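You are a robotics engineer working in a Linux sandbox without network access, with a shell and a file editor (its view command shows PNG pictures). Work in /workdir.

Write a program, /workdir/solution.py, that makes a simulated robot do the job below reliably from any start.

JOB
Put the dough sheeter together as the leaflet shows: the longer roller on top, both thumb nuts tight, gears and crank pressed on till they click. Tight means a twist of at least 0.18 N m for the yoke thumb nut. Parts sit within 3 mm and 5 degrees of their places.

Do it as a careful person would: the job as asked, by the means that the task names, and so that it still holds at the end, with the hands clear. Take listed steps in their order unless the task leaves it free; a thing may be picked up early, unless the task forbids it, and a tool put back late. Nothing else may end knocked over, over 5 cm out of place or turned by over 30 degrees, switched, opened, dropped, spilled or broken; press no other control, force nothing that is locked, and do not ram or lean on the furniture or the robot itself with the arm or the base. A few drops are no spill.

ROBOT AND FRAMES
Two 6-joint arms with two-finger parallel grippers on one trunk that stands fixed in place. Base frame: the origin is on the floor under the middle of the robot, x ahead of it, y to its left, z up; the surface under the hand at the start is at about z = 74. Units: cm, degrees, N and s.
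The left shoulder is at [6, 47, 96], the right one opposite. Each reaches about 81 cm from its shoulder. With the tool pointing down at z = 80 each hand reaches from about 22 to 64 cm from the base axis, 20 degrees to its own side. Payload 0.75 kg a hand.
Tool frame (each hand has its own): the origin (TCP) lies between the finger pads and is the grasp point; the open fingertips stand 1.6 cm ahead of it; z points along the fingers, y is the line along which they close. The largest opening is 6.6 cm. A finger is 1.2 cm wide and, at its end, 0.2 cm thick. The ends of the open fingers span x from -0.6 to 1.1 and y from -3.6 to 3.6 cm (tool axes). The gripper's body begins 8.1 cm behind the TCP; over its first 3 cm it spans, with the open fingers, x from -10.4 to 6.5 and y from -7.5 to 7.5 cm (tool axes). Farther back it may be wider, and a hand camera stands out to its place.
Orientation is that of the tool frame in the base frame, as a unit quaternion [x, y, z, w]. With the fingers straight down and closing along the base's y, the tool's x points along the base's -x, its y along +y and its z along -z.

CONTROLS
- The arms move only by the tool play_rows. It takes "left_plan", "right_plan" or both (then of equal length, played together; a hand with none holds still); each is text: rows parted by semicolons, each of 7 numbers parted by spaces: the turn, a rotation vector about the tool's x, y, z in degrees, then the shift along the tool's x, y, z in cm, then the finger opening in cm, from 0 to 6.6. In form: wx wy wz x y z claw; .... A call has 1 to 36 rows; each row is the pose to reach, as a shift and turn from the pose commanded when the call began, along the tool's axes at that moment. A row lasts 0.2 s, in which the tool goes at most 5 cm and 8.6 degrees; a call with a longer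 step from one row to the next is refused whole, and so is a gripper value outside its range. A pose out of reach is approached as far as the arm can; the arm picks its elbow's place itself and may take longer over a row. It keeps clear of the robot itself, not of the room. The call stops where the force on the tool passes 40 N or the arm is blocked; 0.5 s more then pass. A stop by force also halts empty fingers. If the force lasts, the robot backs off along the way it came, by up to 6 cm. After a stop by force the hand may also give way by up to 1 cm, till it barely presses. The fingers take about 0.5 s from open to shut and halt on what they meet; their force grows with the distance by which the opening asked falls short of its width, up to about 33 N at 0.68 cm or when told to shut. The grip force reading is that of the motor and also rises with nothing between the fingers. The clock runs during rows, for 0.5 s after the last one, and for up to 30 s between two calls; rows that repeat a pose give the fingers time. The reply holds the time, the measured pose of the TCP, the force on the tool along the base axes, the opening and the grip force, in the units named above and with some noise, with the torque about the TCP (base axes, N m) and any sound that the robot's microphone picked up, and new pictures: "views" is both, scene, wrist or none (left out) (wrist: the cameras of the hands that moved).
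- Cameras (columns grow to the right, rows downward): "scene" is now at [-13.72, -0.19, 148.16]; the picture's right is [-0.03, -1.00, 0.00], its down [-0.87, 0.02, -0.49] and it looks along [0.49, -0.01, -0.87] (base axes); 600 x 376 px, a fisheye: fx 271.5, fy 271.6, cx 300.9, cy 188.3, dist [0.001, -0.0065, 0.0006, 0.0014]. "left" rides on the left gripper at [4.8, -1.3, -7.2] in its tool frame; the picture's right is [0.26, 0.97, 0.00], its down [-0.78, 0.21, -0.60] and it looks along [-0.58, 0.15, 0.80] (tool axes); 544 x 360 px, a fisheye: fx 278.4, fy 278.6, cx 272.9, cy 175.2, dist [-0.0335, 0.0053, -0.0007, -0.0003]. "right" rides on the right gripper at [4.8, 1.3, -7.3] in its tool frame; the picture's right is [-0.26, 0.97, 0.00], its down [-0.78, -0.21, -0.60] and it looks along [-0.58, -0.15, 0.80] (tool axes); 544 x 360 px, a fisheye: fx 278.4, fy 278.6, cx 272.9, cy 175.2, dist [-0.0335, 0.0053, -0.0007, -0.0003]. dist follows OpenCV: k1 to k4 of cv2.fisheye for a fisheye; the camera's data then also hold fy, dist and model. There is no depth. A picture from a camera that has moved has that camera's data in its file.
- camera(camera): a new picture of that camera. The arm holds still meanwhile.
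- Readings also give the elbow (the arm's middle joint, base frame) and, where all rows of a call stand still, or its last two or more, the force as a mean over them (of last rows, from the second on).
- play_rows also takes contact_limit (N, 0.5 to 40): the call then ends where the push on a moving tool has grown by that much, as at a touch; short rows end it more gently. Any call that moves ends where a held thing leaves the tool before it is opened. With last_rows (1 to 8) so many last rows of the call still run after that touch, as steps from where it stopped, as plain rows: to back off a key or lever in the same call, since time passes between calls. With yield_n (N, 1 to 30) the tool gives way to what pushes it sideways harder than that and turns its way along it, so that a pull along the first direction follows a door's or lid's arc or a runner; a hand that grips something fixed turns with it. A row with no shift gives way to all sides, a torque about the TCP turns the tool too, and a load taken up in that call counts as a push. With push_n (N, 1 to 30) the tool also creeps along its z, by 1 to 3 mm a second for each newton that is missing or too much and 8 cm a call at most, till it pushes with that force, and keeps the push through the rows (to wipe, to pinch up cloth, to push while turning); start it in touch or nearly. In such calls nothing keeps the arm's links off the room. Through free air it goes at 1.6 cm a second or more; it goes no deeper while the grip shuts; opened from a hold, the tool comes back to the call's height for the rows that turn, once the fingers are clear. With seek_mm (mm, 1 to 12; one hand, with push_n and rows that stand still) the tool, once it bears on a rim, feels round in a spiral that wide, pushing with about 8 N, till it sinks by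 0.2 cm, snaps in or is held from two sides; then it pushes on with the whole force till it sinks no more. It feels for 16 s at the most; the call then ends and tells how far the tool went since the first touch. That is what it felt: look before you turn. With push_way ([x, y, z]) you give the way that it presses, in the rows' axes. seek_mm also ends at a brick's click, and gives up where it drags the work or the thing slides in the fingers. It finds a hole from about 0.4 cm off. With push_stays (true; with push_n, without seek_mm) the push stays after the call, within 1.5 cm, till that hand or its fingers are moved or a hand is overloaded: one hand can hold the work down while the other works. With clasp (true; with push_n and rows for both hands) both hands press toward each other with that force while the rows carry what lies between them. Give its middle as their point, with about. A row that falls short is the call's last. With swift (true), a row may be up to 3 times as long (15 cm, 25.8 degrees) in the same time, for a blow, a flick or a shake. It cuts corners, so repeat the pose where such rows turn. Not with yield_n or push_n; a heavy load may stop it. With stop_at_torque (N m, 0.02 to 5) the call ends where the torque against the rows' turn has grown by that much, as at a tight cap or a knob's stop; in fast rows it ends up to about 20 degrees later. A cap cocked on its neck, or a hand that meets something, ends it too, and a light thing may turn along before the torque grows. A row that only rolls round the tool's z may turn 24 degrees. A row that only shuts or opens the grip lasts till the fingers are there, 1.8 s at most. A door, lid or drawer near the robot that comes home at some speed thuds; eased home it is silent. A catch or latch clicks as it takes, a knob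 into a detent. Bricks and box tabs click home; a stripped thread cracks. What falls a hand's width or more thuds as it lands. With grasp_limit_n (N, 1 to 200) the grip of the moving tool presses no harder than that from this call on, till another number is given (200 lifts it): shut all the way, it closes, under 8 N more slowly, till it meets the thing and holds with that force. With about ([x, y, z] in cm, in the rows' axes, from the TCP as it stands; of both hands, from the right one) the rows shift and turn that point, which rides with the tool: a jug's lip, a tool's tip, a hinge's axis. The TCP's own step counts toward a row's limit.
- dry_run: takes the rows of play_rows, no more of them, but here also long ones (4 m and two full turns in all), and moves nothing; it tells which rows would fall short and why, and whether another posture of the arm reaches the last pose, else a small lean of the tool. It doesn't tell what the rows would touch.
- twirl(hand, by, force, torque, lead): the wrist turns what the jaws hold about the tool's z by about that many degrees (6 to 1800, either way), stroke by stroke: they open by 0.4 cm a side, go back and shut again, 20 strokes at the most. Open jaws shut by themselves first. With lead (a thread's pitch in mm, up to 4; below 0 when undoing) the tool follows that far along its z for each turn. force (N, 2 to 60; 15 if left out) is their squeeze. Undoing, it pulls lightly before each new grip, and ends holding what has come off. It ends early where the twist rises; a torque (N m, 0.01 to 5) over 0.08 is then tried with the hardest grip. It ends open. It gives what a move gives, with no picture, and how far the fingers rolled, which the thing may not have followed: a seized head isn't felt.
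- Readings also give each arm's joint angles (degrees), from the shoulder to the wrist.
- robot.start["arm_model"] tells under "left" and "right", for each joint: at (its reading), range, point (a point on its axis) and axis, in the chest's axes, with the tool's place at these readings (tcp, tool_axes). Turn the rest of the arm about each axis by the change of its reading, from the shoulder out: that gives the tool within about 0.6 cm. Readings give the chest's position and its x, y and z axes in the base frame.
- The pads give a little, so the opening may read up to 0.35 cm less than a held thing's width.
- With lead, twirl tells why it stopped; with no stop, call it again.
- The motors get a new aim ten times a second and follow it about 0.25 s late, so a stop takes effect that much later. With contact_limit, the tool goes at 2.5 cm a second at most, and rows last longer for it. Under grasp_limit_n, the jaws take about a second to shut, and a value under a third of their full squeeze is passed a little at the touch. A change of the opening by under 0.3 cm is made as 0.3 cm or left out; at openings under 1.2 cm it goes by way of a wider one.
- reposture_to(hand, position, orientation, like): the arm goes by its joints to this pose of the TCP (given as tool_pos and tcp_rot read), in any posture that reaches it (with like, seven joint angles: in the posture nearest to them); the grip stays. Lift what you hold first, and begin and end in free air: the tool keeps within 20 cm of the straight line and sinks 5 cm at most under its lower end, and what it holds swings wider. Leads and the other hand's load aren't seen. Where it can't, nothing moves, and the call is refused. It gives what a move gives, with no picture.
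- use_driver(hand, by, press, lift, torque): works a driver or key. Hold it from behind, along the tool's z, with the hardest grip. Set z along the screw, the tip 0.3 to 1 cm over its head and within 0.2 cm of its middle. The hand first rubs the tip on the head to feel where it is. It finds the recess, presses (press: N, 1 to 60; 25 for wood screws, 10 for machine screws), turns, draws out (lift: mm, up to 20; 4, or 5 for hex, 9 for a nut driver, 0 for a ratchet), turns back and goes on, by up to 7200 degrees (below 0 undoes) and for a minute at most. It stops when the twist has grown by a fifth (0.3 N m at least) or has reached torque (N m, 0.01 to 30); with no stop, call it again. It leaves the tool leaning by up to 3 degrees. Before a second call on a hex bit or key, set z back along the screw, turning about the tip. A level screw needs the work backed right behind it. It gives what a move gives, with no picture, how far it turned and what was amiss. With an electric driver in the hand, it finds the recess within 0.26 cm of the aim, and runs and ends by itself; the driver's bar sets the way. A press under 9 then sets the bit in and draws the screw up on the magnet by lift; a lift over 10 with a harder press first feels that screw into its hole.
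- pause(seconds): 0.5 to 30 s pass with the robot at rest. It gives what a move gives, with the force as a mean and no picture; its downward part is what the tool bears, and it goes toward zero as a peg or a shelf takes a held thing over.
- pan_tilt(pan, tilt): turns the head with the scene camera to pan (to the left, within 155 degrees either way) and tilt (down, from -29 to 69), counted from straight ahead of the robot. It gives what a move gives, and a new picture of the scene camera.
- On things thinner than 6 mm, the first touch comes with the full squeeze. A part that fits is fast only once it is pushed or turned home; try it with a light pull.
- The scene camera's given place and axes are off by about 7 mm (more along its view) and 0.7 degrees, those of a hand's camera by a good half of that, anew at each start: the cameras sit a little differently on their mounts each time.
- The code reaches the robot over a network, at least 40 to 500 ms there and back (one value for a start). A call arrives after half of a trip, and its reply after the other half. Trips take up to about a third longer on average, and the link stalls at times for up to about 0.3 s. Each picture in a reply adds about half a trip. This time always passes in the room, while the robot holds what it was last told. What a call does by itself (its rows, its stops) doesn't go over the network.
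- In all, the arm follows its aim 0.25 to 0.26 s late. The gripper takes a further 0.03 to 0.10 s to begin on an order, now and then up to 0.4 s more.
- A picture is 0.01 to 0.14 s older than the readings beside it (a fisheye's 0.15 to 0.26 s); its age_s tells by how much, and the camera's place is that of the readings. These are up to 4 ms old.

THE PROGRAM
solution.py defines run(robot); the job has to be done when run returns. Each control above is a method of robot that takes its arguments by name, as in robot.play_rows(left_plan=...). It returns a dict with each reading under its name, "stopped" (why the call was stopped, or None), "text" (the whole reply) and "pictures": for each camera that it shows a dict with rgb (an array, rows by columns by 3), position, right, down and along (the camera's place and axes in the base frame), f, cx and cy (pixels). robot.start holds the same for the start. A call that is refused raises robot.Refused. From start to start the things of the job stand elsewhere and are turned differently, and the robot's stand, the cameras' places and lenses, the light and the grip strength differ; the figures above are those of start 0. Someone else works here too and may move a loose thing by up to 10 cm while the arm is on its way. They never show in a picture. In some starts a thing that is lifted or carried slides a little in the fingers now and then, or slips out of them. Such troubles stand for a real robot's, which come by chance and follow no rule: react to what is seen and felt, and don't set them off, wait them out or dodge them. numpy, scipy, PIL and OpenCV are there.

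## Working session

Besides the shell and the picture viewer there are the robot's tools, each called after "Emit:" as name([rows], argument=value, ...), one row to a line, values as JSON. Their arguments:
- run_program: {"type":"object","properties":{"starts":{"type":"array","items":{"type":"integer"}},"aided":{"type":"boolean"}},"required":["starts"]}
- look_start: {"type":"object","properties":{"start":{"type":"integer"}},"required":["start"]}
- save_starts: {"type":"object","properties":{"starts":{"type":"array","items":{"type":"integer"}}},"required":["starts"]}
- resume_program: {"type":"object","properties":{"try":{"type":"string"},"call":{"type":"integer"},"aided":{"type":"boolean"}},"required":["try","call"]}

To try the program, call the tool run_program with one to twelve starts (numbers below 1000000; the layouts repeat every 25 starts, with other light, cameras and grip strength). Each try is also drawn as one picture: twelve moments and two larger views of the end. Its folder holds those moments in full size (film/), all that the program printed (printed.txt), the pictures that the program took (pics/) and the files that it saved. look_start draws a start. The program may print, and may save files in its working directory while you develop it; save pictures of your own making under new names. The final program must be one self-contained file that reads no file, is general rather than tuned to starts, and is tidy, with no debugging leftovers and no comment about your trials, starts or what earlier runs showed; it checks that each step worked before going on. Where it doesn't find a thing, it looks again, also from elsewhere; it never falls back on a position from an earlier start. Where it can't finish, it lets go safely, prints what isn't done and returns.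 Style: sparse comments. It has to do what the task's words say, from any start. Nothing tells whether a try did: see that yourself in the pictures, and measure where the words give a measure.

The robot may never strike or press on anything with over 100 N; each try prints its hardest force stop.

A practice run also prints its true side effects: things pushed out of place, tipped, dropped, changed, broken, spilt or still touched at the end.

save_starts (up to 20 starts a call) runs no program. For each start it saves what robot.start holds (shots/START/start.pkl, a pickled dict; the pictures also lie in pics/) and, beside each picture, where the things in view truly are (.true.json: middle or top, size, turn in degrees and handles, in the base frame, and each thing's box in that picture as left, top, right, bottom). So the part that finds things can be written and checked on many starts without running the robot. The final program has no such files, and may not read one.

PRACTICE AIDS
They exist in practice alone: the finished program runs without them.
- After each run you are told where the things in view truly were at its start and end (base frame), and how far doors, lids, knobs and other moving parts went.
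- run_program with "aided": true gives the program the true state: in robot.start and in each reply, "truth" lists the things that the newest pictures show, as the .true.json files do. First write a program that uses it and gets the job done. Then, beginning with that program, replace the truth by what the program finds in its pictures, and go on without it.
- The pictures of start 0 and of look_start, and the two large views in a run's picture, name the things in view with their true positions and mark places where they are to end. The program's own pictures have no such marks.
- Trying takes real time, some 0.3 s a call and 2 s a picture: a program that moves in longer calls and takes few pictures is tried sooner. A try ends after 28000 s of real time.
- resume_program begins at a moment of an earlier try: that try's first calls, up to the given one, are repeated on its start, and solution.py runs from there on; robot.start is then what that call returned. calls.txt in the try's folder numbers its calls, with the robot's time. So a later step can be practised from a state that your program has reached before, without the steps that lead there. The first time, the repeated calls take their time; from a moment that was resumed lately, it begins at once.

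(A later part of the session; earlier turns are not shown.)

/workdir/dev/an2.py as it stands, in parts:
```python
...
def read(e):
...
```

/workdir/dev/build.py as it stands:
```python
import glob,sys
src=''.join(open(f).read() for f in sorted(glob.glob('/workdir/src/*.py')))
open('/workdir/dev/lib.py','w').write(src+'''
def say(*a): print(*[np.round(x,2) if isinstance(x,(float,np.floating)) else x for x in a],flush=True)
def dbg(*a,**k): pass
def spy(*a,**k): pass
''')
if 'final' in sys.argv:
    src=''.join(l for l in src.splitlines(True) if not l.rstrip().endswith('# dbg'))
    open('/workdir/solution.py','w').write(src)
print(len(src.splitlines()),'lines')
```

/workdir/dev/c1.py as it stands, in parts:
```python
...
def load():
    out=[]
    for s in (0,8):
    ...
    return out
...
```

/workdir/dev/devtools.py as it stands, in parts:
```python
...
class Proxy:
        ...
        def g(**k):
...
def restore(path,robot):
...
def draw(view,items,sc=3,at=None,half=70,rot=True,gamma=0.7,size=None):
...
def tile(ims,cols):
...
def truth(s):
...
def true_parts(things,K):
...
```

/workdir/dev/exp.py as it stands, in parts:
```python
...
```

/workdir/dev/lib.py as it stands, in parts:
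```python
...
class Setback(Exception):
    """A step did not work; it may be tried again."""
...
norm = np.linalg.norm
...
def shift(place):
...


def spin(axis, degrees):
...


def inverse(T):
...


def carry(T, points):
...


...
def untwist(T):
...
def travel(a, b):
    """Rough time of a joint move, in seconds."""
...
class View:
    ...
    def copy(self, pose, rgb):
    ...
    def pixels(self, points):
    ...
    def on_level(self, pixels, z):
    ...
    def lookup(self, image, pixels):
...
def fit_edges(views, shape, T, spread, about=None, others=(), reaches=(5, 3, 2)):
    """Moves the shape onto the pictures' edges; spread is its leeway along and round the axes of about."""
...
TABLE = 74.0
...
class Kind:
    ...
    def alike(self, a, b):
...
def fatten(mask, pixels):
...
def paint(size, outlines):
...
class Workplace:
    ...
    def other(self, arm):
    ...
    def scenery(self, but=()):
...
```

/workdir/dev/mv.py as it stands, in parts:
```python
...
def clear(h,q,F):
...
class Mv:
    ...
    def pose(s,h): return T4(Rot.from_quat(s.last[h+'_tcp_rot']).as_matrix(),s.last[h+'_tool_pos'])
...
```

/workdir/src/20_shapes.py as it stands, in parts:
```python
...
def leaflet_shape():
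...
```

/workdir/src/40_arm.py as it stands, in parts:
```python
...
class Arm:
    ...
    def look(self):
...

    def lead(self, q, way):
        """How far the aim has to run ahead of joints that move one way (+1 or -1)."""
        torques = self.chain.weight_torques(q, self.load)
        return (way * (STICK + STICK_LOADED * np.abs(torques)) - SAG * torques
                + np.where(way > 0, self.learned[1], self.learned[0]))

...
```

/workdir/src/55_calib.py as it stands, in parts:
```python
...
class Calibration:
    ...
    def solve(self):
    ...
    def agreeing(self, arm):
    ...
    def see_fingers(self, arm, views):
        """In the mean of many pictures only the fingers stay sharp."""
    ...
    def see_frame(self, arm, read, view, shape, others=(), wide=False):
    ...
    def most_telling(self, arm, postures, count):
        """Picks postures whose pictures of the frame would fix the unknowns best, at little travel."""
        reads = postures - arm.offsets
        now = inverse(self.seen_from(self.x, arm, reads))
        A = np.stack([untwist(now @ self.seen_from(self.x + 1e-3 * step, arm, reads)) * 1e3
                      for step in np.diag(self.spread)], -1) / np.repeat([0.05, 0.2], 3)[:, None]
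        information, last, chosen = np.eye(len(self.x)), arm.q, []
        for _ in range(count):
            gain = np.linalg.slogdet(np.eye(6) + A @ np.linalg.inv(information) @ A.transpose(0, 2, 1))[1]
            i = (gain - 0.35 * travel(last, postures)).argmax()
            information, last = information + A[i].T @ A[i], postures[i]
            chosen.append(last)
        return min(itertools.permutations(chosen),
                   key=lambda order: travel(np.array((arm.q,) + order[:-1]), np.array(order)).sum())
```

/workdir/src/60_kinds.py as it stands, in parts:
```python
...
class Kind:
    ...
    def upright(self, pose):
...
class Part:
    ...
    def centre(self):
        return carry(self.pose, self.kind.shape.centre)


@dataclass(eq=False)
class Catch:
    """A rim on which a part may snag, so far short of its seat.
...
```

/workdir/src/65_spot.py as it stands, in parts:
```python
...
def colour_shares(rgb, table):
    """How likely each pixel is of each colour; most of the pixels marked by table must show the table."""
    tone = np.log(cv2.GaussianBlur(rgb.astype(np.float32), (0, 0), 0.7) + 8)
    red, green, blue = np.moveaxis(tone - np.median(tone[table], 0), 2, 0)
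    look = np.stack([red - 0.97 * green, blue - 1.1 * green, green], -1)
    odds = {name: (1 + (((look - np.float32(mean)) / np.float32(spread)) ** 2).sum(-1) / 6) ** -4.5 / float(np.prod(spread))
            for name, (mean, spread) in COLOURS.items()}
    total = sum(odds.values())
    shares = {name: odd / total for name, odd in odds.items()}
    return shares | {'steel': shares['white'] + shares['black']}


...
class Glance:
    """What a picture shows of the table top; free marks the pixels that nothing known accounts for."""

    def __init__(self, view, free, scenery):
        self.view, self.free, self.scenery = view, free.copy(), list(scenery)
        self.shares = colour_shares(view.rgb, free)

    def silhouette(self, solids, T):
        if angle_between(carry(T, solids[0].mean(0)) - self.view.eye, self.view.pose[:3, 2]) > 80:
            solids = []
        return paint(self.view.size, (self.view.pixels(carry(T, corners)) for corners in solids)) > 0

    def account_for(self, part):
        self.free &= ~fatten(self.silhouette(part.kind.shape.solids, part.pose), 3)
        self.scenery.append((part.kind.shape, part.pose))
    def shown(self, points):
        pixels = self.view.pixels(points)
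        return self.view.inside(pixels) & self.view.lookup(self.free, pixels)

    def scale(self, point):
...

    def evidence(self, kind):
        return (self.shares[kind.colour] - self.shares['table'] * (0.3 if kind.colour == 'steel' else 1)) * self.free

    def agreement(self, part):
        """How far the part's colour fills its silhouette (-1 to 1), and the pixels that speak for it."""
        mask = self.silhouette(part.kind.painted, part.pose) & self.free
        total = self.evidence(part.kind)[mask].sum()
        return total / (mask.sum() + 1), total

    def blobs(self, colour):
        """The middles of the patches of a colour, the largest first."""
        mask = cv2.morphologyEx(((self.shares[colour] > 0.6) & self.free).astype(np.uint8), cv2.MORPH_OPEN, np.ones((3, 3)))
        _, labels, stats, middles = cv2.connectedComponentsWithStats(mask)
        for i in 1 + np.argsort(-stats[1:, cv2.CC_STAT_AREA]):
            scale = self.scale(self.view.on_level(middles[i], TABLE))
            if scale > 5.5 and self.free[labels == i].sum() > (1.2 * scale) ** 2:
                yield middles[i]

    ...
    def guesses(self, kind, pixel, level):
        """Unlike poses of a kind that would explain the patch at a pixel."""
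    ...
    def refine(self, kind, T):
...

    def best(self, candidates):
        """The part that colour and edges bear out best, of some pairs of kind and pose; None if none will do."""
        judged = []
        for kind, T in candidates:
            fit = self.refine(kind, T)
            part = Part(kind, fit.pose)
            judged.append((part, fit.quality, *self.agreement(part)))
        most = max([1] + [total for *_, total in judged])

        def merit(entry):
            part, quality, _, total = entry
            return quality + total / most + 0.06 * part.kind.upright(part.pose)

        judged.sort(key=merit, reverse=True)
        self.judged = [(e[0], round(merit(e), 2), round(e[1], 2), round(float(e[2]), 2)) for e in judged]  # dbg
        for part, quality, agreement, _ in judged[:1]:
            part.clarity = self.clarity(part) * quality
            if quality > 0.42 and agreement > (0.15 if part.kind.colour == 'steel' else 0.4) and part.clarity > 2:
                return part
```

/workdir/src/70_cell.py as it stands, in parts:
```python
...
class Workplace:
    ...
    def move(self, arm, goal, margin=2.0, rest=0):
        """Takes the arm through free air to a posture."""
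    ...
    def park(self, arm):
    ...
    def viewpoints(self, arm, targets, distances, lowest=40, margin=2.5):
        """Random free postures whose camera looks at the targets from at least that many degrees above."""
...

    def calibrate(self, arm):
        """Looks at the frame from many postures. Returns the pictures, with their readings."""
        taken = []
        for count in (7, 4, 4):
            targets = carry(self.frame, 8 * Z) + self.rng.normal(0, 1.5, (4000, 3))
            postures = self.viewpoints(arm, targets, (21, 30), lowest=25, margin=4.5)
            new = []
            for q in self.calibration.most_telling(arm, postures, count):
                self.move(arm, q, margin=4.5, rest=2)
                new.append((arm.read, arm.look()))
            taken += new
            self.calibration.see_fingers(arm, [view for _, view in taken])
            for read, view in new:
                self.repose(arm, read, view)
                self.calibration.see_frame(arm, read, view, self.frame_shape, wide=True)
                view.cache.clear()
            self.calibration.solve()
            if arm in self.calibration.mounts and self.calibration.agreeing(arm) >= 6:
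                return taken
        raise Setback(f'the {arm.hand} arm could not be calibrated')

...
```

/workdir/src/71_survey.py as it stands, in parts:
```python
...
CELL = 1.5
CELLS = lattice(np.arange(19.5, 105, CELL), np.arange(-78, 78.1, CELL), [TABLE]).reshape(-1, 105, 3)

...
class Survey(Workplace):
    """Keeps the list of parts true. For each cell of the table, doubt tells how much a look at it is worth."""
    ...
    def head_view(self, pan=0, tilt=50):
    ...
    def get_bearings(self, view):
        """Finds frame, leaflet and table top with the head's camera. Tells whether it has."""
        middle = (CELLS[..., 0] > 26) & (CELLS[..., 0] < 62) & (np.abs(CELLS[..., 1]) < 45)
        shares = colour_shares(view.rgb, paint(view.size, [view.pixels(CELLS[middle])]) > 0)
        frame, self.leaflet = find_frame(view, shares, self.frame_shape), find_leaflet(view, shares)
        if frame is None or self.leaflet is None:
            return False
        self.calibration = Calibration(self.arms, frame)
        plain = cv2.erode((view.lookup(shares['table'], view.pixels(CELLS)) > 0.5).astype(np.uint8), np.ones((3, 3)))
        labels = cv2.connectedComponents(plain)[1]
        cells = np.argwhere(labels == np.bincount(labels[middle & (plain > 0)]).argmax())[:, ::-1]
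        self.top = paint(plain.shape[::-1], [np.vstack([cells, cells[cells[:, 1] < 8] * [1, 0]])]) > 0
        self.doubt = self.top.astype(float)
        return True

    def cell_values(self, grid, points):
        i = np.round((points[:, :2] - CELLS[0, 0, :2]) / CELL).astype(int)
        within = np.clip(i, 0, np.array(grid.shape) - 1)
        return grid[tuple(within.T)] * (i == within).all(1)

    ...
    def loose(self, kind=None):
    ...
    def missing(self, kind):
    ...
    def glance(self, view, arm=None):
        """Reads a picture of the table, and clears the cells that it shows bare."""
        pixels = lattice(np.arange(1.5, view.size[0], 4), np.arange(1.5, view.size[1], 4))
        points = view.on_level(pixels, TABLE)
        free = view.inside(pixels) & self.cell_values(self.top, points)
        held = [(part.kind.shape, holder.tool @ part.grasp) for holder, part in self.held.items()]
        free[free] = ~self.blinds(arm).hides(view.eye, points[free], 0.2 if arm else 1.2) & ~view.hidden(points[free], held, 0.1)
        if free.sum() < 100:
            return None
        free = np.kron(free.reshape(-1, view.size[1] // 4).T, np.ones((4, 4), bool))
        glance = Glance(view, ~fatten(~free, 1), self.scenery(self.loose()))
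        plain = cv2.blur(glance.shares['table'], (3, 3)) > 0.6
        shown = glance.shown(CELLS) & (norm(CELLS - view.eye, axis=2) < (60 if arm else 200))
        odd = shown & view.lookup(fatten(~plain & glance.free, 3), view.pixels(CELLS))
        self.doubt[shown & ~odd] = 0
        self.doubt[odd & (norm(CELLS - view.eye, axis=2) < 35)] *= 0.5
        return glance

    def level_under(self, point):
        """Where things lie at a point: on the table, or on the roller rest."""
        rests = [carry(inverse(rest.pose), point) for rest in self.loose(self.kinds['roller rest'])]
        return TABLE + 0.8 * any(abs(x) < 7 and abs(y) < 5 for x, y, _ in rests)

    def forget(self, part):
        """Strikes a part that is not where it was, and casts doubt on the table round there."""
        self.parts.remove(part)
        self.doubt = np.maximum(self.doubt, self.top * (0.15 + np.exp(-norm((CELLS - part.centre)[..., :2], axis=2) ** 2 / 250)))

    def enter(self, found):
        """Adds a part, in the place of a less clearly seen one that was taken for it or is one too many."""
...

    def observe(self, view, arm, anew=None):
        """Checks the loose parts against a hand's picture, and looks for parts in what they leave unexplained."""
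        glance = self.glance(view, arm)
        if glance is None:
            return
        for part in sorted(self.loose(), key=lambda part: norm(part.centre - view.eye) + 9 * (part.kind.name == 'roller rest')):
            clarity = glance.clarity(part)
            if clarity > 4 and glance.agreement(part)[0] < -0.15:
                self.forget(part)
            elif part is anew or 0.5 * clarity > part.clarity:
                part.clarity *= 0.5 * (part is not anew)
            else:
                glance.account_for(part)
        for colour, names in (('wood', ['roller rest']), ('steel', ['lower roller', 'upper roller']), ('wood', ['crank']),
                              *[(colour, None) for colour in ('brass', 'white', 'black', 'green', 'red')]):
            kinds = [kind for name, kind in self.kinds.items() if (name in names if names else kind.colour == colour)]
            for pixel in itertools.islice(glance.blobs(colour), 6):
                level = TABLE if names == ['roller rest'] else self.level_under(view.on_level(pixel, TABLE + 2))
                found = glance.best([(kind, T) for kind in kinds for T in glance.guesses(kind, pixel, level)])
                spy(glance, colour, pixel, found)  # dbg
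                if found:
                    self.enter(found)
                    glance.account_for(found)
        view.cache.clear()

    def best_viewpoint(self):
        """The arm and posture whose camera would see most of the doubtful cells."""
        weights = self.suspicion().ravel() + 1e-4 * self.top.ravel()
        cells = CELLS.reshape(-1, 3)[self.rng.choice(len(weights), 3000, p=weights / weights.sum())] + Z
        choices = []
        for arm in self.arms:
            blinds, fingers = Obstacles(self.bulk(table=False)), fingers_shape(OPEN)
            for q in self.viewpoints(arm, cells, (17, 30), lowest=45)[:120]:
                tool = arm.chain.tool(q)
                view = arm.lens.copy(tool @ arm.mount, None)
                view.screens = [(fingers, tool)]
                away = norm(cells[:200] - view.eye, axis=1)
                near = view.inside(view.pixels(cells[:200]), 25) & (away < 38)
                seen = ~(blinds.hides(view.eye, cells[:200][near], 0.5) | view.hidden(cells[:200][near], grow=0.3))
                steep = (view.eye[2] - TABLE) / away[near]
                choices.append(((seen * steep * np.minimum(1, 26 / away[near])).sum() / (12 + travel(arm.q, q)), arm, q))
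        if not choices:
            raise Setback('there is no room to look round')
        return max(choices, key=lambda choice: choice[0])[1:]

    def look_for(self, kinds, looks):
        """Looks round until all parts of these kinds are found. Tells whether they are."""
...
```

View /workdir/tmp/a.png

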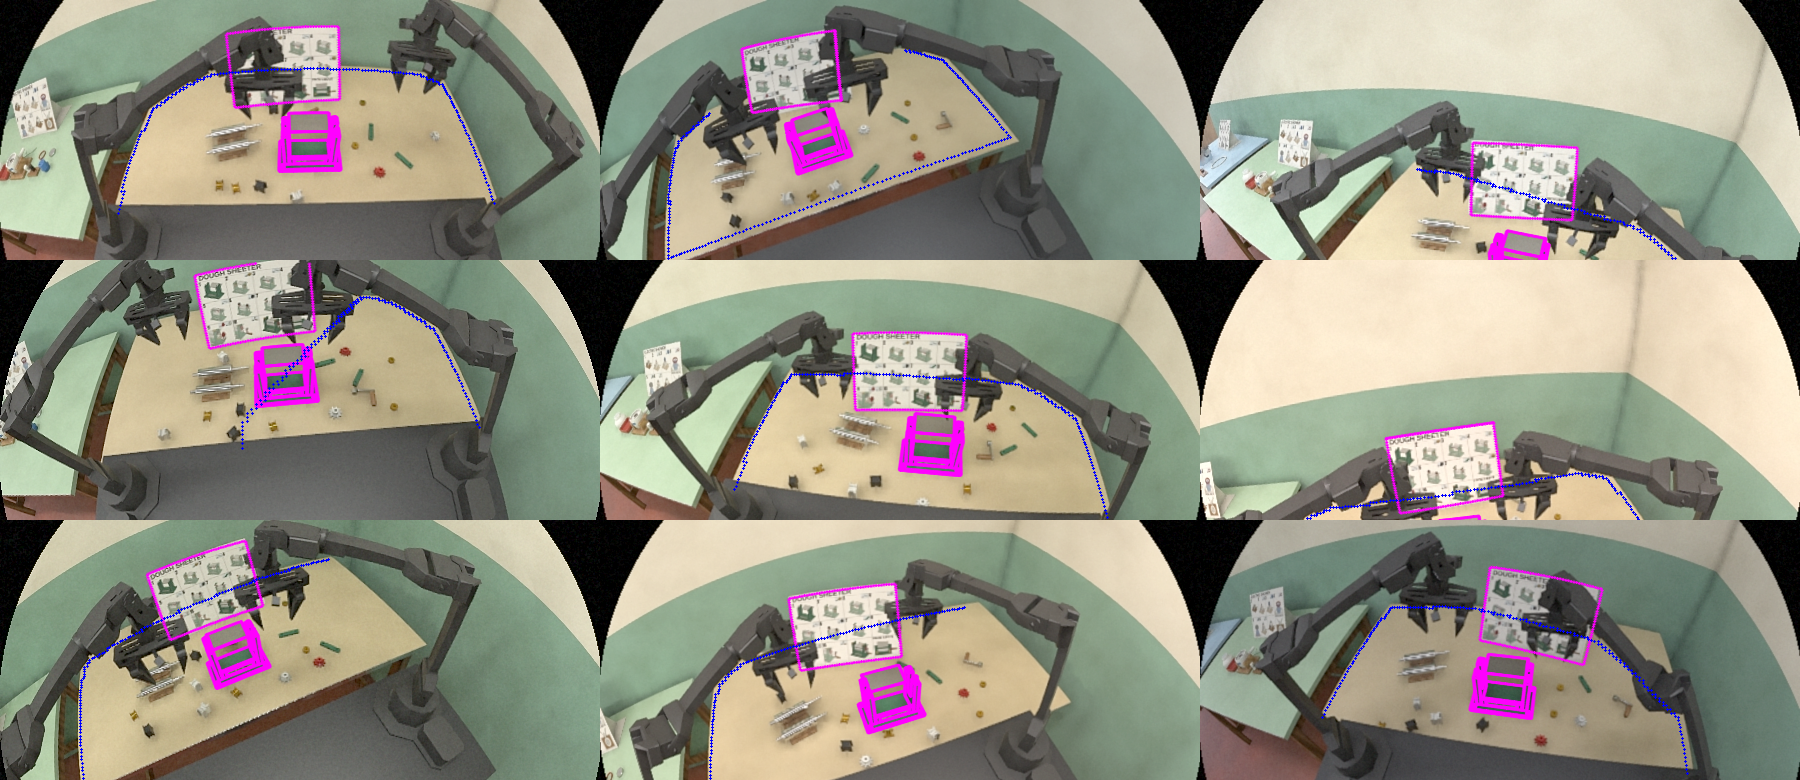

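```bash
cd /workdir; cat > dev/ed.py <<'E'
def sub(f,a,b):
    f='/workdir/src/'+f if not f.startswith('/') else f
    s=open(f).read(); assert s.count(a)==1,(f,a[:60],s.count(a)); open(f,'w').write(s.replace(a,b))
def between(f,a,b,new):
    """replace from a (included) up to b (excluded; None = end of file)"""
    f='/workdir/src/'+f
    s=open(f).read(); assert s.count(a)==1,(f,a,s.count(a)); i=s.index(a); j=len(s) if b is None else s.index(b,i+1); open(f,'w').write(s[:i]+new+s[j:])
E
cd dev; python - <<'E'
from ed import *
f='71_survey.py'
sub(f,"np.arange(-78, 78.1, CELL), [TABLE]).reshape(-1, 105, 3)","np.arange(-90, 90.1, CELL), [TABLE]).reshape(-1, 121, 3)")
between(f,"        labels = cv2.connectedComponents(plain)[1]","        self.doubt = self.top.astype",'''        labels = cv2.connectedComponents(plain)[1]
        cells = np.argwhere((np.bincount(labels[middle], minlength=labels.max() + 1) > 25)[labels] & (labels > 0))[:, ::-1]
        under_plate = cells[cells[:, 1] < 5] * [1, 0]
        self.top = fatten(paint(plain.shape[::-1], [np.vstack([cells, under_plate])]), 1)
''')
E
python build.py; cat > s1.py <<'E'
from exp import *
class R: pass
def compare(w,P,verbose=True):
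    out=[];bad=0
    for t in P:
        c=[p for p in w.parts if p.kind.name==t.kind.name and norm(p.centre-t.centre)<2.5]
        if not c: out.append(f'{t.kind.name}:MISSING');bad+=1;continue
        p=c[0];d=untwist(inverse(t.pose)@p.pose@p.kind.turns);a=norm(d[:,3:],axis=1).min();e=norm(p.centre-t.centre)
        if a>8 or e>.8: bad+=1
        if a>8 or e>.8 or verbose: out.append(f'{t.kind.name}:{e:.1f}/{a:.0f}/c{p.clarity:.0f}')
    out+=[f'FALSE {p.kind.name} {p.centre}' for p in w.parts if not any(p.kind.name==t.kind.name and norm(p.centre-t.centre)<2.5 for t in P)]
    return bad,' '.join(out)
if __name__=='__main__':
  for s in eval(sys.argv[1]):
    r=R();r.start=pickle.load(open(f'/workdir/shots/{s}/start.pkl','rb'));w=Survey(r)
    head,V=pickle.load(open(f'/workdir/runs/011_start{s}/views.pkl','rb'));o=restore(f'/workdir/runs/011_start{s}/ck_cal.pkl',None)
    w.get_bearings(head);w.calibration=o.calibration;w.arms=o.arms;w.glance(head)
    w.leaflet=fit_edges([v for h in V for _,v in V[h]],leaflet_shape(),w.leaflet,[1.5,1.5,0,0,0,3],w.leaflet,w.scenery(),(12,8,5,3)).pose
    P=true_parts(truth(s),w.kinds);ims=[]
    def spy(g,colour,pixel,found):
        at=g.view.on_level(pixel,75);t=min(P,key=lambda p:norm((p.centre-at)[:2]))
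        ok=found and found.kind is t.kind and t.kind.alike(t.pose,found.pose)
        if not ok and (found or t.kind.colour==colour):
            print('   ',colour,at[:2],'near',t.kind.name,'found' if found else 'none',[(p.kind.name[:6],'T' if p.kind is t.kind and t.kind.alike(t.pose,p.pose) else '',*map(float,x)) for p,*x in g.judged[:4]])
            ims.append(draw(g.view,[(p.kind.shape,p.pose) for p,*_ in g.judged[:1]],at=at,half=60,size=240,rot=False))
    lib.spy=spy
    for arm in w.arms:
        for _,v in V[arm.hand]:
            t=time.time();v.cache={};w.observe(v,arm);print(arm.hand,len(w.parts),round(time.time()-t,1))
    print(compare(w,P))
    if ims: cv2.imwrite('../tmp/a.png',tile(ims[:32],8))
E
python s1.py [0]
```

```text
2185 lines
    wood [60.29 -7.33] near crank none []
    steel [52.62 14.67] near upper roller none [('lower ', '', 1.43, 0.37, 0.31), ('upper ', '', 0.96, 0.33, 0.15), ('lower ', '', 0.17, 0.29, -0.01)]
    white [21.49 -1.05] near middle bearing none [('middle', '', 1.49, 0.51, 0.66), ('middle', '', 1.38, 0.45, 0.62), ('middle', '', 1.34, 0.43, 0.69), ('white ', '', 1.3, 0.32, 0.63)]
    green [ 47.49 -27.42] near yoke none [('yoke', 'T', 1.73, 0.67, 0.82), ('yoke', '', 1.5, 0.52, 0.8)]
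left 6 5.6
    steel [46.35 21.14] near roller rest found [('lower ', '', 1.75, 0.69, 0.62), ('lower ', '', 1.7, 0.68, 0.62), ('upper ', '', 1.7, 0.68, 0.62), ('upper ', '', 1.67, 0.62, 0.6)]
    steel [54.41 23.72] near upper roller found [('upper ', '', 1.65, 0.59, 0.68), ('lower ', '', 1.61, 0.57, 0.69), ('upper ', '', 1.44, 0.52, 0.67), ('lower ', '', 1.39, 0.6, 0.6)]
    white [24.13 -2.89] near middle bearing none [('middle', 'T', 1.69, 0.63, 0.98), ('middle', '', 1.48, 0.48, 0.98), ('middle', '', 1.08, 0.39, 0.59), ('white ', '', 1.08, 0.32, 0.73)]
left 8 2.3
    white [24.14 -2.87] near middle bearing none [('middle', 'T', 1.68, 0.63, 0.98), ('middle', '', 1.48, 0.48, 0.98), ('white ', '', 1.18, 0.53, 0.7), ('middle', '', 1.15, 0.45, 0.59)]
left 8 1.1
    white [24.15 -2.91] near middle bearing none [('middle', 'T', 1.7, 0.65, 0.98), ('middle', '', 1.48, 0.48, 0.98), ('middle', '', 1.12, 0.41, 0.61), ('white ', '', 1.09, 0.31, 0.75)]
left 8 1.2
    wood [47.83 20.4 ] near roller rest none [('roller', 'T', 1.75, 0.69, 0.82), ('roller', '', 1.44, 0.43, 0.74)]
    wood [40.41 20.19] near lower roller found [('crank', '', 1.51, 0.5, 0.89), ('crank', '', 1.45, 0.45, 0.93), ('crank', '', 1.41, 0.35, 0.93), ('crank', '', 1.4, 0.41, 0.93)]
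    wood [47.83 20.4 ] near roller rest none [('crank', '', 1.37, 0.36, 0.98), ('crank', '', 1.36, 0.36, 0.98), ('crank', '', 1.34, 0.43, 0.98), ('crank', '', 1.33, 0.29, 0.98)]
left 9 2.2
    white [21.28 -1.68] near middle bearing none [('white ', '', 1.25, 0.29, 0.39), ('middle', '', 1.24, 0.24, 0.34), ('white ', '', 1.24, 0.28, 0.4), ('middle', '', 1.21, 0.38, 0.27)]
    green [ 38.3  -36.66] near yoke none [('yoke', 'T', 1.74, 0.71, 0.77), ('yoke', '', 1.53, 0.53, 0.79)]
left 12 1.7
    wood [60.66 -7.7 ] near crank none []
    wood [60.66 -7.7 ] near crank none [('crank', 'T', 1.61, 0.7, 0.36), ('crank', '', 1.35, 0.29, 0.46), ('crank', '', 1.25, 0.31, 0.41), ('crank', '', 0.97, 0.32, 0.29)]
left 12 2.3
    wood [60.13 -7.21] near crank none []
right 12 0.6
right 12 0.8
right 12 0.2
right 12 0.3
right 12 0.5
    green [ 39.16 -36.23] near yoke none [('yoke', 'T', 1.74, 0.68, 0.75), ('yoke', '', 1.53, 0.54, 0.73)]
right 12 0.3
    wood [60.03 -7.16] near crank none [('roller', '', 0.27, 0.21, 0.0), ('roller', '', -1.74, 0.2, -0.66)]
right 12 0.6
(6, 'bottom bearing:0.4/1/c4 bottom bearing:0.2/1/c6 middle bearing:0.2/0/c8 middle bearing:0.3/0/c5 top bearing:0.4/0/c5 top bearing:0.2/0/c4 lower roller:1.2/0/c4 upper roller:1.1/3/c2 yoke:0.5/1/c4 yoke:MISSING thumb nut:MISSING thumb nut:0.4/7/c5 white gear:MISSING red gear:0.4/0/c3 crank:0.3/0/c5 roller rest:MISSING')
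```

View /workdir/tmp/a.png

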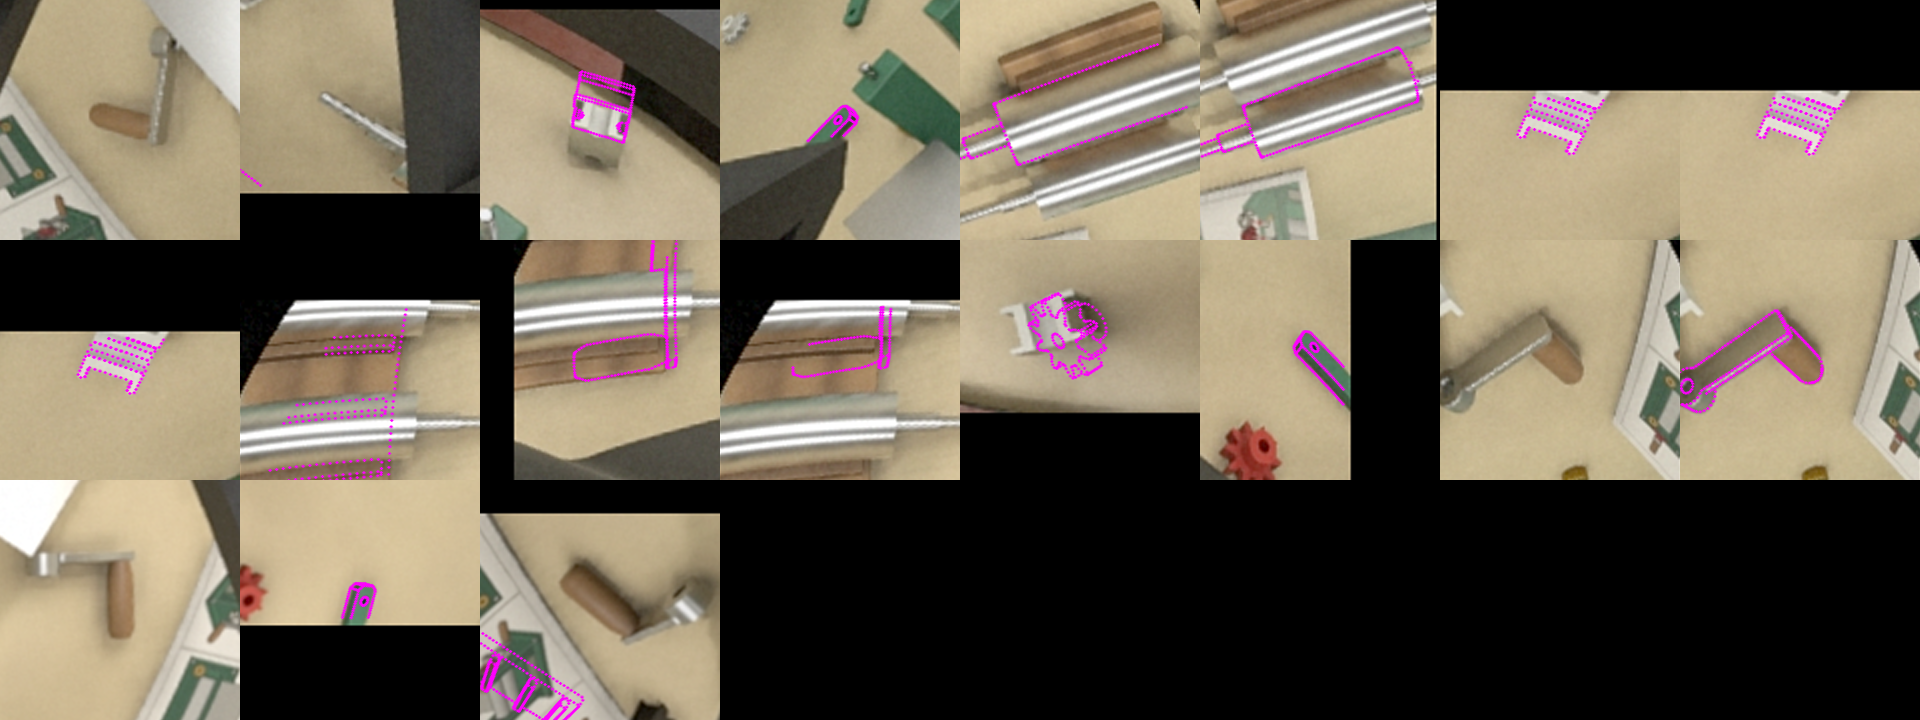

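```bash
cd /workdir/dev; python - <<'E'
from ed import *
f='65_spot.py'
sub(f,"""    return shares | {'steel': shares['white'] + shares['black']}""",
"""    return shares | {'steel': shares['white'] + shares['black'], 'bare': shares['table'] * np.clip(2.8 * green + 1.8, 0.15, 1)}""")
sub(f,'''free marks the pixels that nothing known accounts for."""

    def __init__(self, view, free, scenery):
        self.view, self.free, self.scenery = view, free.copy(), list(scenery)
        self.shares = colour_shares(view.rgb, free)
''','''free marks the pixels of it that no known part accounts for."""

    def __init__(self, view, top, scenery):
        self.view, self.top, self.free, self.scenery = view, top, top.copy(), list(scenery)
        self.shares = colour_shares(view.rgb, top)
''')
sub(f,"self.view.lookup(self.free, pixels)","self.view.lookup(self.top, pixels)")
between(f,"    def evidence(self","    def blobs(self",'''    def evidence(self, kind):
        return (self.shares[kind.colour] - self.shares['bare'] * (0.3 if kind.colour == 'steel' else 1)) * self.free

    def agreement(self, part):
        """How far the part's colour fills what is free of its silhouette (-1 to 1), and the sum of that."""
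        mask = self.silhouette(part.kind.painted, part.pose)
        total = self.evidence(part.kind)[mask].sum()
        return total / ((mask & self.free).sum() + 0.1 * mask.sum() + 1), total

    def spill(self, part):
        """How much of the part's colour lies round it."""
        mask = self.silhouette(part.kind.shape.solids, part.pose)
        ring = fatten(mask, 3 + int(0.6 * self.scale(part.centre))) & ~fatten(mask, 2) & self.free
        return self.shares[part.kind.colour][ring].sum() / (ring.sum() + 1)

''')
between(f,"    def best(self",None,'''    def best(self, candidates, favourite=None):
        """The part that colour and edges bear out best, of some pairs of kind and pose; None if none will do."""
        judged = []
        for kind, T in candidates + ([(favourite.kind, favourite.pose)] if favourite else []):
            fit = self.refine(kind, T)
            part = Part(kind, fit.pose)
            judged.append((part, fit.quality, *self.agreement(part)))
        most = max([1] + [total for *_, total in judged])

        def merit(entry):
            part, quality, _, total = entry
            same = favourite is not None and favourite.matches(part)
            return quality + total / most + 0.06 * part.kind.upright(part.pose) + 0.08 * same

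        judged.sort(key=merit, reverse=True)
        self.judged = [(e[0], round(merit(e), 2), round(e[1], 2), round(float(e[2]), 2), round(self.spill(e[0]), 2)) for e in judged[:4]]  # dbg
        for part, quality, agreement, _ in judged[:1]:
            part.clarity = self.clarity(part) * quality
            if (quality > 0.42 and agreement > (0.15 if part.kind.colour == 'steel' else 0.35)
                    and part.clarity > 2.2 and self.spill(part) < 0.3):
                return part

    def roller(self, pixel, kinds):
        """A roller at a patch of steel. Wood beside it puts it on its rest, and its shaft tells which it is."""
        found = self.best([(kinds[0], T) for T in self.guesses(kinds[0], pixel, TABLE + 0.4)[:2]])
        if found is None:
            return None
        view, T = self.view, found.pose
        along, across = T[:3, 2], np.cross(Z, T[:3, 2])
        middle = T[:3, 3]
        beside = [view.pixels(middle + np.arange(-4, 4.1)[:, None] * along + side * across - 1.2 * Z) for side in (-2.8, 2.8)]
        raised = max(view.lookup(self.shares['wood'], pixels).mean() for pixels in beside) > 0.5
        T = shift(view.on_level(view.pixels(middle), TABLE + 1.8 + 0.78 * raised) - middle) @ T
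        T = self.refine(kinds[0], T).pose
        steps, ends = np.arange(JOURNAL, 13.5, 0.1), []
        for side in SIDES:
            points = T[:3, 3] + side * steps[:, None, None] * T[:3, 2] + np.arange(-0.36, 0.37, 0.06)[:, None] * across
            if not self.shown(points[:38]).all():
                return None
            gleam = view.lookup(self.shares['steel'], view.pixels(points)).max(1)
            ends.append(steps[np.r_[0, np.cumsum(gleam[:-1] - 0.5)].argmax()])
        self.ends = np.round(ends, 1)  # dbg
        for kind in kinds:
            if abs(max(ends) - np.vstack(kind.shape.solids)[:, 2].max() - 0.1) < 0.5 and min(ends) < JOURNAL + 0.9:
                return self.best([(kind, T @ spin(Y, 180 * (ends[1] > ends[0])))])
''')
f='60_kinds.py'
sub(f,'''        return carry(self.pose, self.kind.shape.centre)
''','''        return carry(self.pose, self.kind.shape.centre)

    def matches(self, other):
        return other.kind is self.kind and self.kind.alike(self.pose, other.pose)
''')
f='71_survey.py'
between(f,"    def level_under(self","    def forget(self","")
sub(f,"fatten(~plain & glance.free, 3)","fatten(~plain & glance.top, 3)")
between(f,"    def observe(self","    def best_viewpoint",'''    def observe(self, view, arm, target=None):
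        """Checks the loose parts against a hand's picture, and looks for parts in what they leave unexplained.

        Returns the target as this picture has it, if that is much where it was.
        """
        glance = self.glance(view, arm)
        if glance is None:
            return None
        sure, again = [], []
        for part in sorted(self.loose(), key=lambda part: norm(part.centre - view.eye) + 9 * (part.kind.name == 'roller rest')):
            clarity, agreement = glance.clarity(part), glance.agreement(part)[0]
            if clarity > 4 and agreement < -0.15:
                self.forget(part)
            elif part is target or 0.5 * clarity > part.clarity or (clarity > 6 and agreement < 0.15):
                again.append(part)
            else:
                glance.account_for(part)
                sure += [part] * bool(clarity > 2)
        for part in again:
            self.review(glance, part)
        for names in (['lower roller', 'upper roller'], ['roller rest'], ['crank'], ['bottom bearing', 'thumb nut'],
                      ['middle bearing', 'white gear'], ['top bearing'], ['yoke'], ['red gear']):
            kinds = [self.kinds[name] for name in names]
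            for pixel in itertools.islice(glance.blobs(kinds[0].colour), 5):
                if any(self.missing(kind) > 0 or set(self.loose(kind)) - set(sure) for kind in kinds):
                    found = glance.find(pixel, kinds)
                    spy(glance, kinds[0].colour, pixel, found)  # dbg
                    if found:
                        self.enter(found)
                        glance.account_for(found)
        view.cache.clear()

''')
E
echo
```

```text
(no output)
```

```bash
cd /workdir/dev; python - <<'E'
from ed import *
f='65_spot.py'
between(f,"    def roller(self","        if found is None:",'''    def find(self, pixel, kinds, favourite=None):
        if kinds[0].colour == 'steel':
            return self.roller(pixel, kinds, favourite)
        return self.best([(kind, T) for kind in kinds for T in self.guesses(kind, pixel, TABLE)], favourite)

    def roller(self, pixel, kinds, favourite):
        """A roller at a patch of steel. Wood beside it puts it on its rest, and its shaft tells which it is."""
        found = self.best([] if favourite else [(kinds[0], T) for T in self.guesses(kinds[0], pixel, TABLE + 0.4)[:2]], favourite)
''')
sub(f,"""        T = self.refine(kinds[0], T).pose
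""","""        if favourite:
            return self.best([(favourite.kind, T)])
        T = self.refine(kinds[0], T).pose
""")
f='71_survey.py'
between(f,"    def observe(self","    def best_viewpoint",'''    def lookalikes(self, kind):
        return [other for other in self.kinds.values() if other is kind or other.colour == kind.colour != 'wood']

    def review(self, glance, part, decisive):
        """Finds a known part anew. A decisive picture overrules what was known. Returns the part as now known."""
        found = glance.find(glance.view.pixels(carry(part.pose, np.vstack(part.kind.painted).mean(0))), self.lookalikes(part.kind), part)
        spy(glance, part.kind.colour, glance.view.pixels(part.centre), found)  # dbg
        if found and (decisive or found.clarity > part.clarity):
            self.parts.remove(part)
            self.enter(found)
            return found
        if decisive:
            return self.forget(part)
        return part

    def observe(self, view, arm, target=None):
        """Checks the loose parts against a hand's picture, and looks for parts in what they leave unexplained."""
        glance = self.glance(view, arm)
        if glance is None:
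            return
        sure = []
        for part in sorted(self.loose(), key=lambda part: norm(part.centre - view.eye) + 9 * (part.kind.name == 'roller rest')):
            clarity, agreement = glance.clarity(part), glance.agreement(part)[0]
            decisive = part is target or (clarity > 6 and agreement < 0.1)
            if part not in self.parts:
                continue
            if clarity > 4 and agreement < -0.15:
                part = self.forget(part)
            elif decisive or 0.5 * clarity > part.clarity:
                part = self.review(glance, part, decisive)
            if part:
                glance.account_for(part)
                sure += [part] * bool(clarity > 2)
        for name in ('lower roller', 'roller rest', 'crank', 'bottom bearing', 'middle bearing', 'top bearing', 'yoke', 'red gear'):
            kinds = self.lookalikes(self.kinds[name])
            for pixel in itertools.islice(glance.blobs(kinds[0].colour), 5):
                if any(self.missing(kind) > 0 or set(self.loose(kind)) - set(sure) for kind in kinds):
                    found = glance.find(pixel, kinds)
                    spy(glance, kinds[0].colour, pixel, found)  # dbg
                    if found:
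                        self.enter(found)
                        glance.account_for(found)
                        sure.append(found)
        view.cache.clear()

''')
f='70_cell.py'
between(f,"    def calibrate(self",None,'''    def calibrate(self, arm):
        """Looks at the frame from many postures. Returns the pictures, with their readings."""
        taken = []
        for count in (7, 4, 4):
            targets = carry(self.frame, 8 * Z) + self.rng.normal(0, 1.5, (4000, 3))
            postures = self.viewpoints(arm, targets, (21, 30), lowest=25, margin=4.5)
            new = []
            for q in self.calibration.most_telling(arm, postures, count):
                self.move(arm, q, margin=4.5, rest=2)
                new.append((arm.read, arm.look()))
            taken += new
            self.calibration.see_fingers(arm, [view for _, view in taken])
            for read, view in new:
                self.calibration.see_frame(arm, read, arm.reposed(read, view), self.frame_shape, wide=True)
                view.cache.clear()
            self.calibration.solve()
            if arm in self.calibration.mounts and self.calibration.agreeing(arm) >= 6:
                return taken
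        raise Setback(f'the {arm.hand} arm could not be calibrated')
''')
sub('40_arm.py','''    def lead(self''','''    def reposed(self, read, view):
        """An earlier picture, placed by the present calibration."""
        tool = self.chain.tool(read + self.offsets)
        view.pose, view.screens = tool @ self.mount, [(view.screens[0][0], tool)]
        return view

    def lead(self''')
sub('55_calib.py','''            i = (gain - 0.35 * travel(last, postures)).argmax()
''','''            i = (gain - 0.35 * travel(last, postures) - 1e3 * (travel(last, postures) < 0.3)).argmax()
''')
sub('71_survey.py','''    def cell_values(self''','''    def set_up(self):
        """Finds the frame, calibrates both arms on it, and finds the parts."""
        for arm in self.arms:
            self.park(arm)
        if not any(self.get_bearings(self.head_view(*way)) for way in ((0, 50), (20, 45), (-20, 45), (0, 60))):
            raise Setback('the frame and the leaflet were not found')
        taken = []
        for arm in self.arms:
            taken += [(arm, *shot) for shot in self.calibrate(arm)]
            self.park(arm)
        views = [arm.reposed(read, view) for arm, read, view in taken]
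        self.leaflet = fit_edges(views, leaflet_shape(), self.leaflet, [1.5, 1.5, 0, 0, 0, 3], self.leaflet,
                                 self.scenery(), (12, 8, 5, 3)).pose
        keep(self, 'cal')  # dbg
        for (arm, *_), view in zip(taken, views):
            self.observe(view, arm)
        self.look_for(self.kinds.values(), 20)

    def cell_values(self''')
sub('71_survey.py','''        glance = self.glance(view, arm)
        if glance is None:''','''        log_view(self, view, arm, target)  # dbg
        glance = self.glance(view, arm)
        if glance is None:''')
E
sed -i 's/^def spy(\*a,\*\*k): pass/def spy(*a,**k): pass\nlog_view=keep=spy/' build.py; python build.py; python s1.py [0,8]
```

```text
2261 lines
    steel [52.62 14.67] near upper roller none [('lower ', '', 1.44, 0.38, 0.28, 0.29), ('lower ', '', 0.38, 0.27, 0.0, 0.14)]
    wood [60.29 -7.33] near crank none []
    white [21.49 -1.05] near middle bearing none [('middle', '', 1.49, 0.51, 0.58, 0.09), ('middle', '', 1.36, 0.37, 0.5, 0.15), ('middle', '', 1.34, 0.43, 0.6, 0.12), ('white ', '', 1.3, 0.32, 0.58, 0.11)]
    green [ 47.49 -27.42] near yoke none [('yoke', 'T', 1.73, 0.67, 0.63, 0.0), ('yoke', '', 1.5, 0.52, 0.6, 0.0)]
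left 6 3.9
    steel [54.41 23.72] near upper roller none [('lower ', '', 1.76, 0.7, 0.56, 0.05), ('lower ', '', 1.72, 0.69, 0.57, 0.08)]
    white [24.13 -2.89] near middle bearing none [('middle', 'T', 1.69, 0.63, 0.87, 0.0), ('middle', '', 1.48, 0.48, 0.87, 0.0), ('middle', '', 1.08, 0.39, 0.52, 0.03), ('white ', '', 1.08, 0.32, 0.64, 0.08)]
left 6 2.4
    steel [54.48 23.78] near upper roller none [('lower ', '', 1.75, 0.69, 0.56, 0.05), ('lower ', '', 1.72, 0.69, 0.56, 0.08)]
    white [24.14 -2.87] near middle bearing none [('middle', 'T', 1.68, 0.63, 0.87, 0.0), ('middle', '', 1.48, 0.48, 0.87, 0.0), ('white ', '', 1.18, 0.53, 0.62, 0.07), ('middle', '', 1.15, 0.45, 0.52, 0.03)]
left 6 2.4
    steel [54.48 23.69] near upper roller none [('lower ', '', 1.77, 0.71, 0.57, 0.05), ('lower ', '', 1.72, 0.7, 0.57, 0.08)]
    white [24.15 -2.91] near middle bearing none [('middle', 'T', 1.7, 0.65, 0.87, 0.0), ('middle', '', 1.48, 0.48, 0.87, 0.0), ('middle', '', 1.12, 0.41, 0.54, 0.03), ('white ', '', 1.09, 0.31, 0.66, 0.07)]
left 6 2.4
    steel [44.04 18.73] near lower roller none [('lower ', 'T', 1.65, 0.59, 0.58, 0.03), ('lower ', '', 1.58, 0.57, 0.58, 0.06)]
    steel [50.99 19.67] near upper roller none [('lower ', '', 1.65, 0.59, 0.58, 0.03), ('lower ', '', 1.58, 0.57, 0.58, 0.06)]
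    wood [47.63 20.42] near roller rest none [('roller', 'T', 1.71, 0.65, 0.38, 0.0), ('roller', '', 1.28, 0.31, 0.36, 0.06)]
    wood [47.63 20.42] near roller rest none [('crank', '', 1.46, 0.4, 0.89, 0.25), ('crank', '', 1.44, 0.44, 0.89, 0.33), ('crank', '', 1.36, 0.36, 0.89, 0.25), ('crank', '', 1.32, 0.27, 0.88, 0.35)]
    wood [40.41 20.19] near lower roller found [('crank', '', 1.45, 0.46, 0.86, 0.1), ('crank', '', 1.41, 0.36, 0.84, 0.19), ('crank', '', 1.41, 0.35, 0.86, 0.09), ('crank', '', 1.28, 0.29, 0.85, 0.18)]
    white [51.01 19.68] near upper roller found [('white ', '', 1.44, 0.49, 0.42, 0.09), ('white ', '', 1.34, 0.39, 0.39, 0.08), ('white ', '', 1.33, 0.35, 0.51, 0.1), ('white ', '', 1.28, 0.28, 0.45, 0.11)]
left 8 2.3
    white [21.28 -1.68] near middle bearing none [('middle', '', 1.31, 0.3, 0.22, 0.17), ('white ', '', 1.27, 0.4, 0.25, 0.19), ('white ', '', 1.22, 0.22, 0.27, 0.13), ('white ', '', 1.21, 0.29, 0.29, 0.17)]
    green [ 38.3  -36.66] near yoke none [('yoke', 'T', 1.74, 0.71, 0.69, 0.0), ('yoke', '', 1.53, 0.53, 0.71, 0.0)]
left 11 1.3
left 11 1.0
right 11 0.1
right 11 1.3
right 11 1.0
right 11 1.0
    steel [44.7  17.21] near lower roller none [('lower ', '', 1.62, 0.56, 0.54, 0.05), ('lower ', 'T', 1.49, 0.5, 0.46, 0.05)]
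    wood [47.37 18.98] near roller rest none [('roller', 'T', 1.58, 0.58, 0.26, 0.0), ('roller', '', 1.41, 0.35, 0.28, 0.0)]
    wood [47.37 18.98] near roller rest none [('crank', '', 1.69, 0.69, 0.63, 0.01), ('crank', '', 1.63, 0.57, 0.63, 0.28), ('crank', '', 1.56, 0.5, 0.65, 0.01), ('crank', '', 1.4, 0.4, 0.64, 0.14)]
    white [44.7  17.22] near lower roller found [('middle', '', 1.39, 0.46, 0.59, 0.21), ('middle', '', 1.33, 0.34, 0.59, 0.16), ('white ', '', 1.24, 0.26, 0.73, 0.12), ('white ', '', 1.22, 0.24, 0.7, 0.13)]
right 11 1.2
    steel [44.41 20.44] near lower roller none [('lower ', 'T', 1.59, 0.53, 0.54, 0.01), ('lower ', '', 1.24, 0.5, 0.53, 0.27)]
    steel [53.43 15.69] near upper roller none [('lower ', '', 1.47, 0.45, 0.28, 0.15), ('lower ', '', 1.43, 0.37, 0.28, 0.14)]
    green [ 39.16 -36.23] near yoke none [('yoke', 'T', 1.74, 0.68, 0.67, 0.0), ('yoke', '', 1.53, 0.54, 0.65, 0.0)]
right 11 1.3
right 11 0.1
(6, 'bottom bearing:0.4/1/c4 bottom bearing:0.2/0/c6 middle bearing:0.2/0/c8 middle bearing:0.3/0/c5 top bearing:0.4/0/c5 top bearing:0.2/0/c4 lower roller:MISSING upper roller:MISSING yoke:0.5/1/c4 yoke:MISSING thumb nut:MISSING thumb nut:0.4/7/c5 white gear:MISSING red gear:0.4/0/c3 crank:0.2/1/c6 roller rest:MISSING FALSE white gear [49.85 19.07 75.5 ]')
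left 4 1.9
left 5 1.1
    steel [60.26 20.23] near upper roller none [('lower ', '', 1.37, 0.31, 0.55, 0.34), ('lower ', '', 1.37, 0.32, 0.6, 0.33)]
    green [59.87 -1.92] near thumb nut found [('yoke', '', 1.77, 0.71, 0.71, 0.0), ('yoke', '', 1.27, 0.5, 0.47, 0.0)]
    green [ 39.37 -30.32] near yoke none [('yoke', 'T', 1.76, 0.7, 0.78, 0.0), ('yoke', '', 1.32, 0.44, 0.59, 0.0)]
left 6 1.2
    steel [56.94 16.52] near lower roller none [('lower ', '', 1.42, 0.36, 0.46, 0.27), ('lower ', '', 1.41, 0.36, 0.46, 0.28)]
    steel [64.64 16.63] near upper roller none [('lower ', '', 1.42, 0.36, 0.46, 0.28), ('lower ', '', 1.42, 0.36, 0.46, 0.27)]
    black [22.89 11.71] near top bearing found [('top be', '', 1.5, 0.46, 0.79, 0.22), ('top be', '', 1.37, 0.42, 0.81, 0.25), ('top be', '', 1.36, 0.41, 0.78, 0.24), ('top be', '', 1.35, 0.35, 0.83, 0.24)]
left 7 2.3
left 7 2.2
left 7 1.6
left 7 1.6
    red [ 21.91 -19.89] near red gear none [('red ge', '', 1.17, 0.17, 0.8, 0.5), ('red ge', '', 1.15, 0.14, 0.78, 0.46), ('red ge', '', 1.15, 0.15, 0.8, 0.48), ('red ge', '', 1.14, 0.16, 0.75, 0.44)]
right 7 1.4
    brass [ 66.67 -11.09] near thumb nut found [('thumb ', '', 1.85, 0.71, 0.79, 0.0), ('thumb ', '', 1.85, 0.71, 0.79, 0.0), ('thumb ', '', 1.55, 0.55, 0.8, 0.0), ('bottom', '', 0.98, 0.28, 0.43, 0.0)]
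right 7 0.9
right 7 0.7
right 7 0.7
right 9 1.4
    black [22.27 13.76] near top bearing none [('top be', '', 0.67, 0.2, 0.0, 0.0), ('top be', '', 0.33, 0.17, 0.0, 0.0), ('top be', '', 0.26, 0.25, 0.0, 0.0), ('top be', '', 0.11, 0.17, -0.0, 0.0)]
right 8 0.3
right 8 0.1
(10, 'bottom bearing:0.8/1/c5 bottom bearing:0.4/1/c5 middle bearing:MISSING middle bearing:MISSING top bearing:MISSING top bearing:0.8/0/c5 lower roller:MISSING upper roller:MISSING yoke:0.8/0/c4 thumb nut:MISSING thumb nut:1.0/0/c7 white gear:0.6/1/c7 red gear:0.7/1/c4 crank:MISSING roller rest:MISSING FALSE yoke [60.78 -2.04 74.49]')
```

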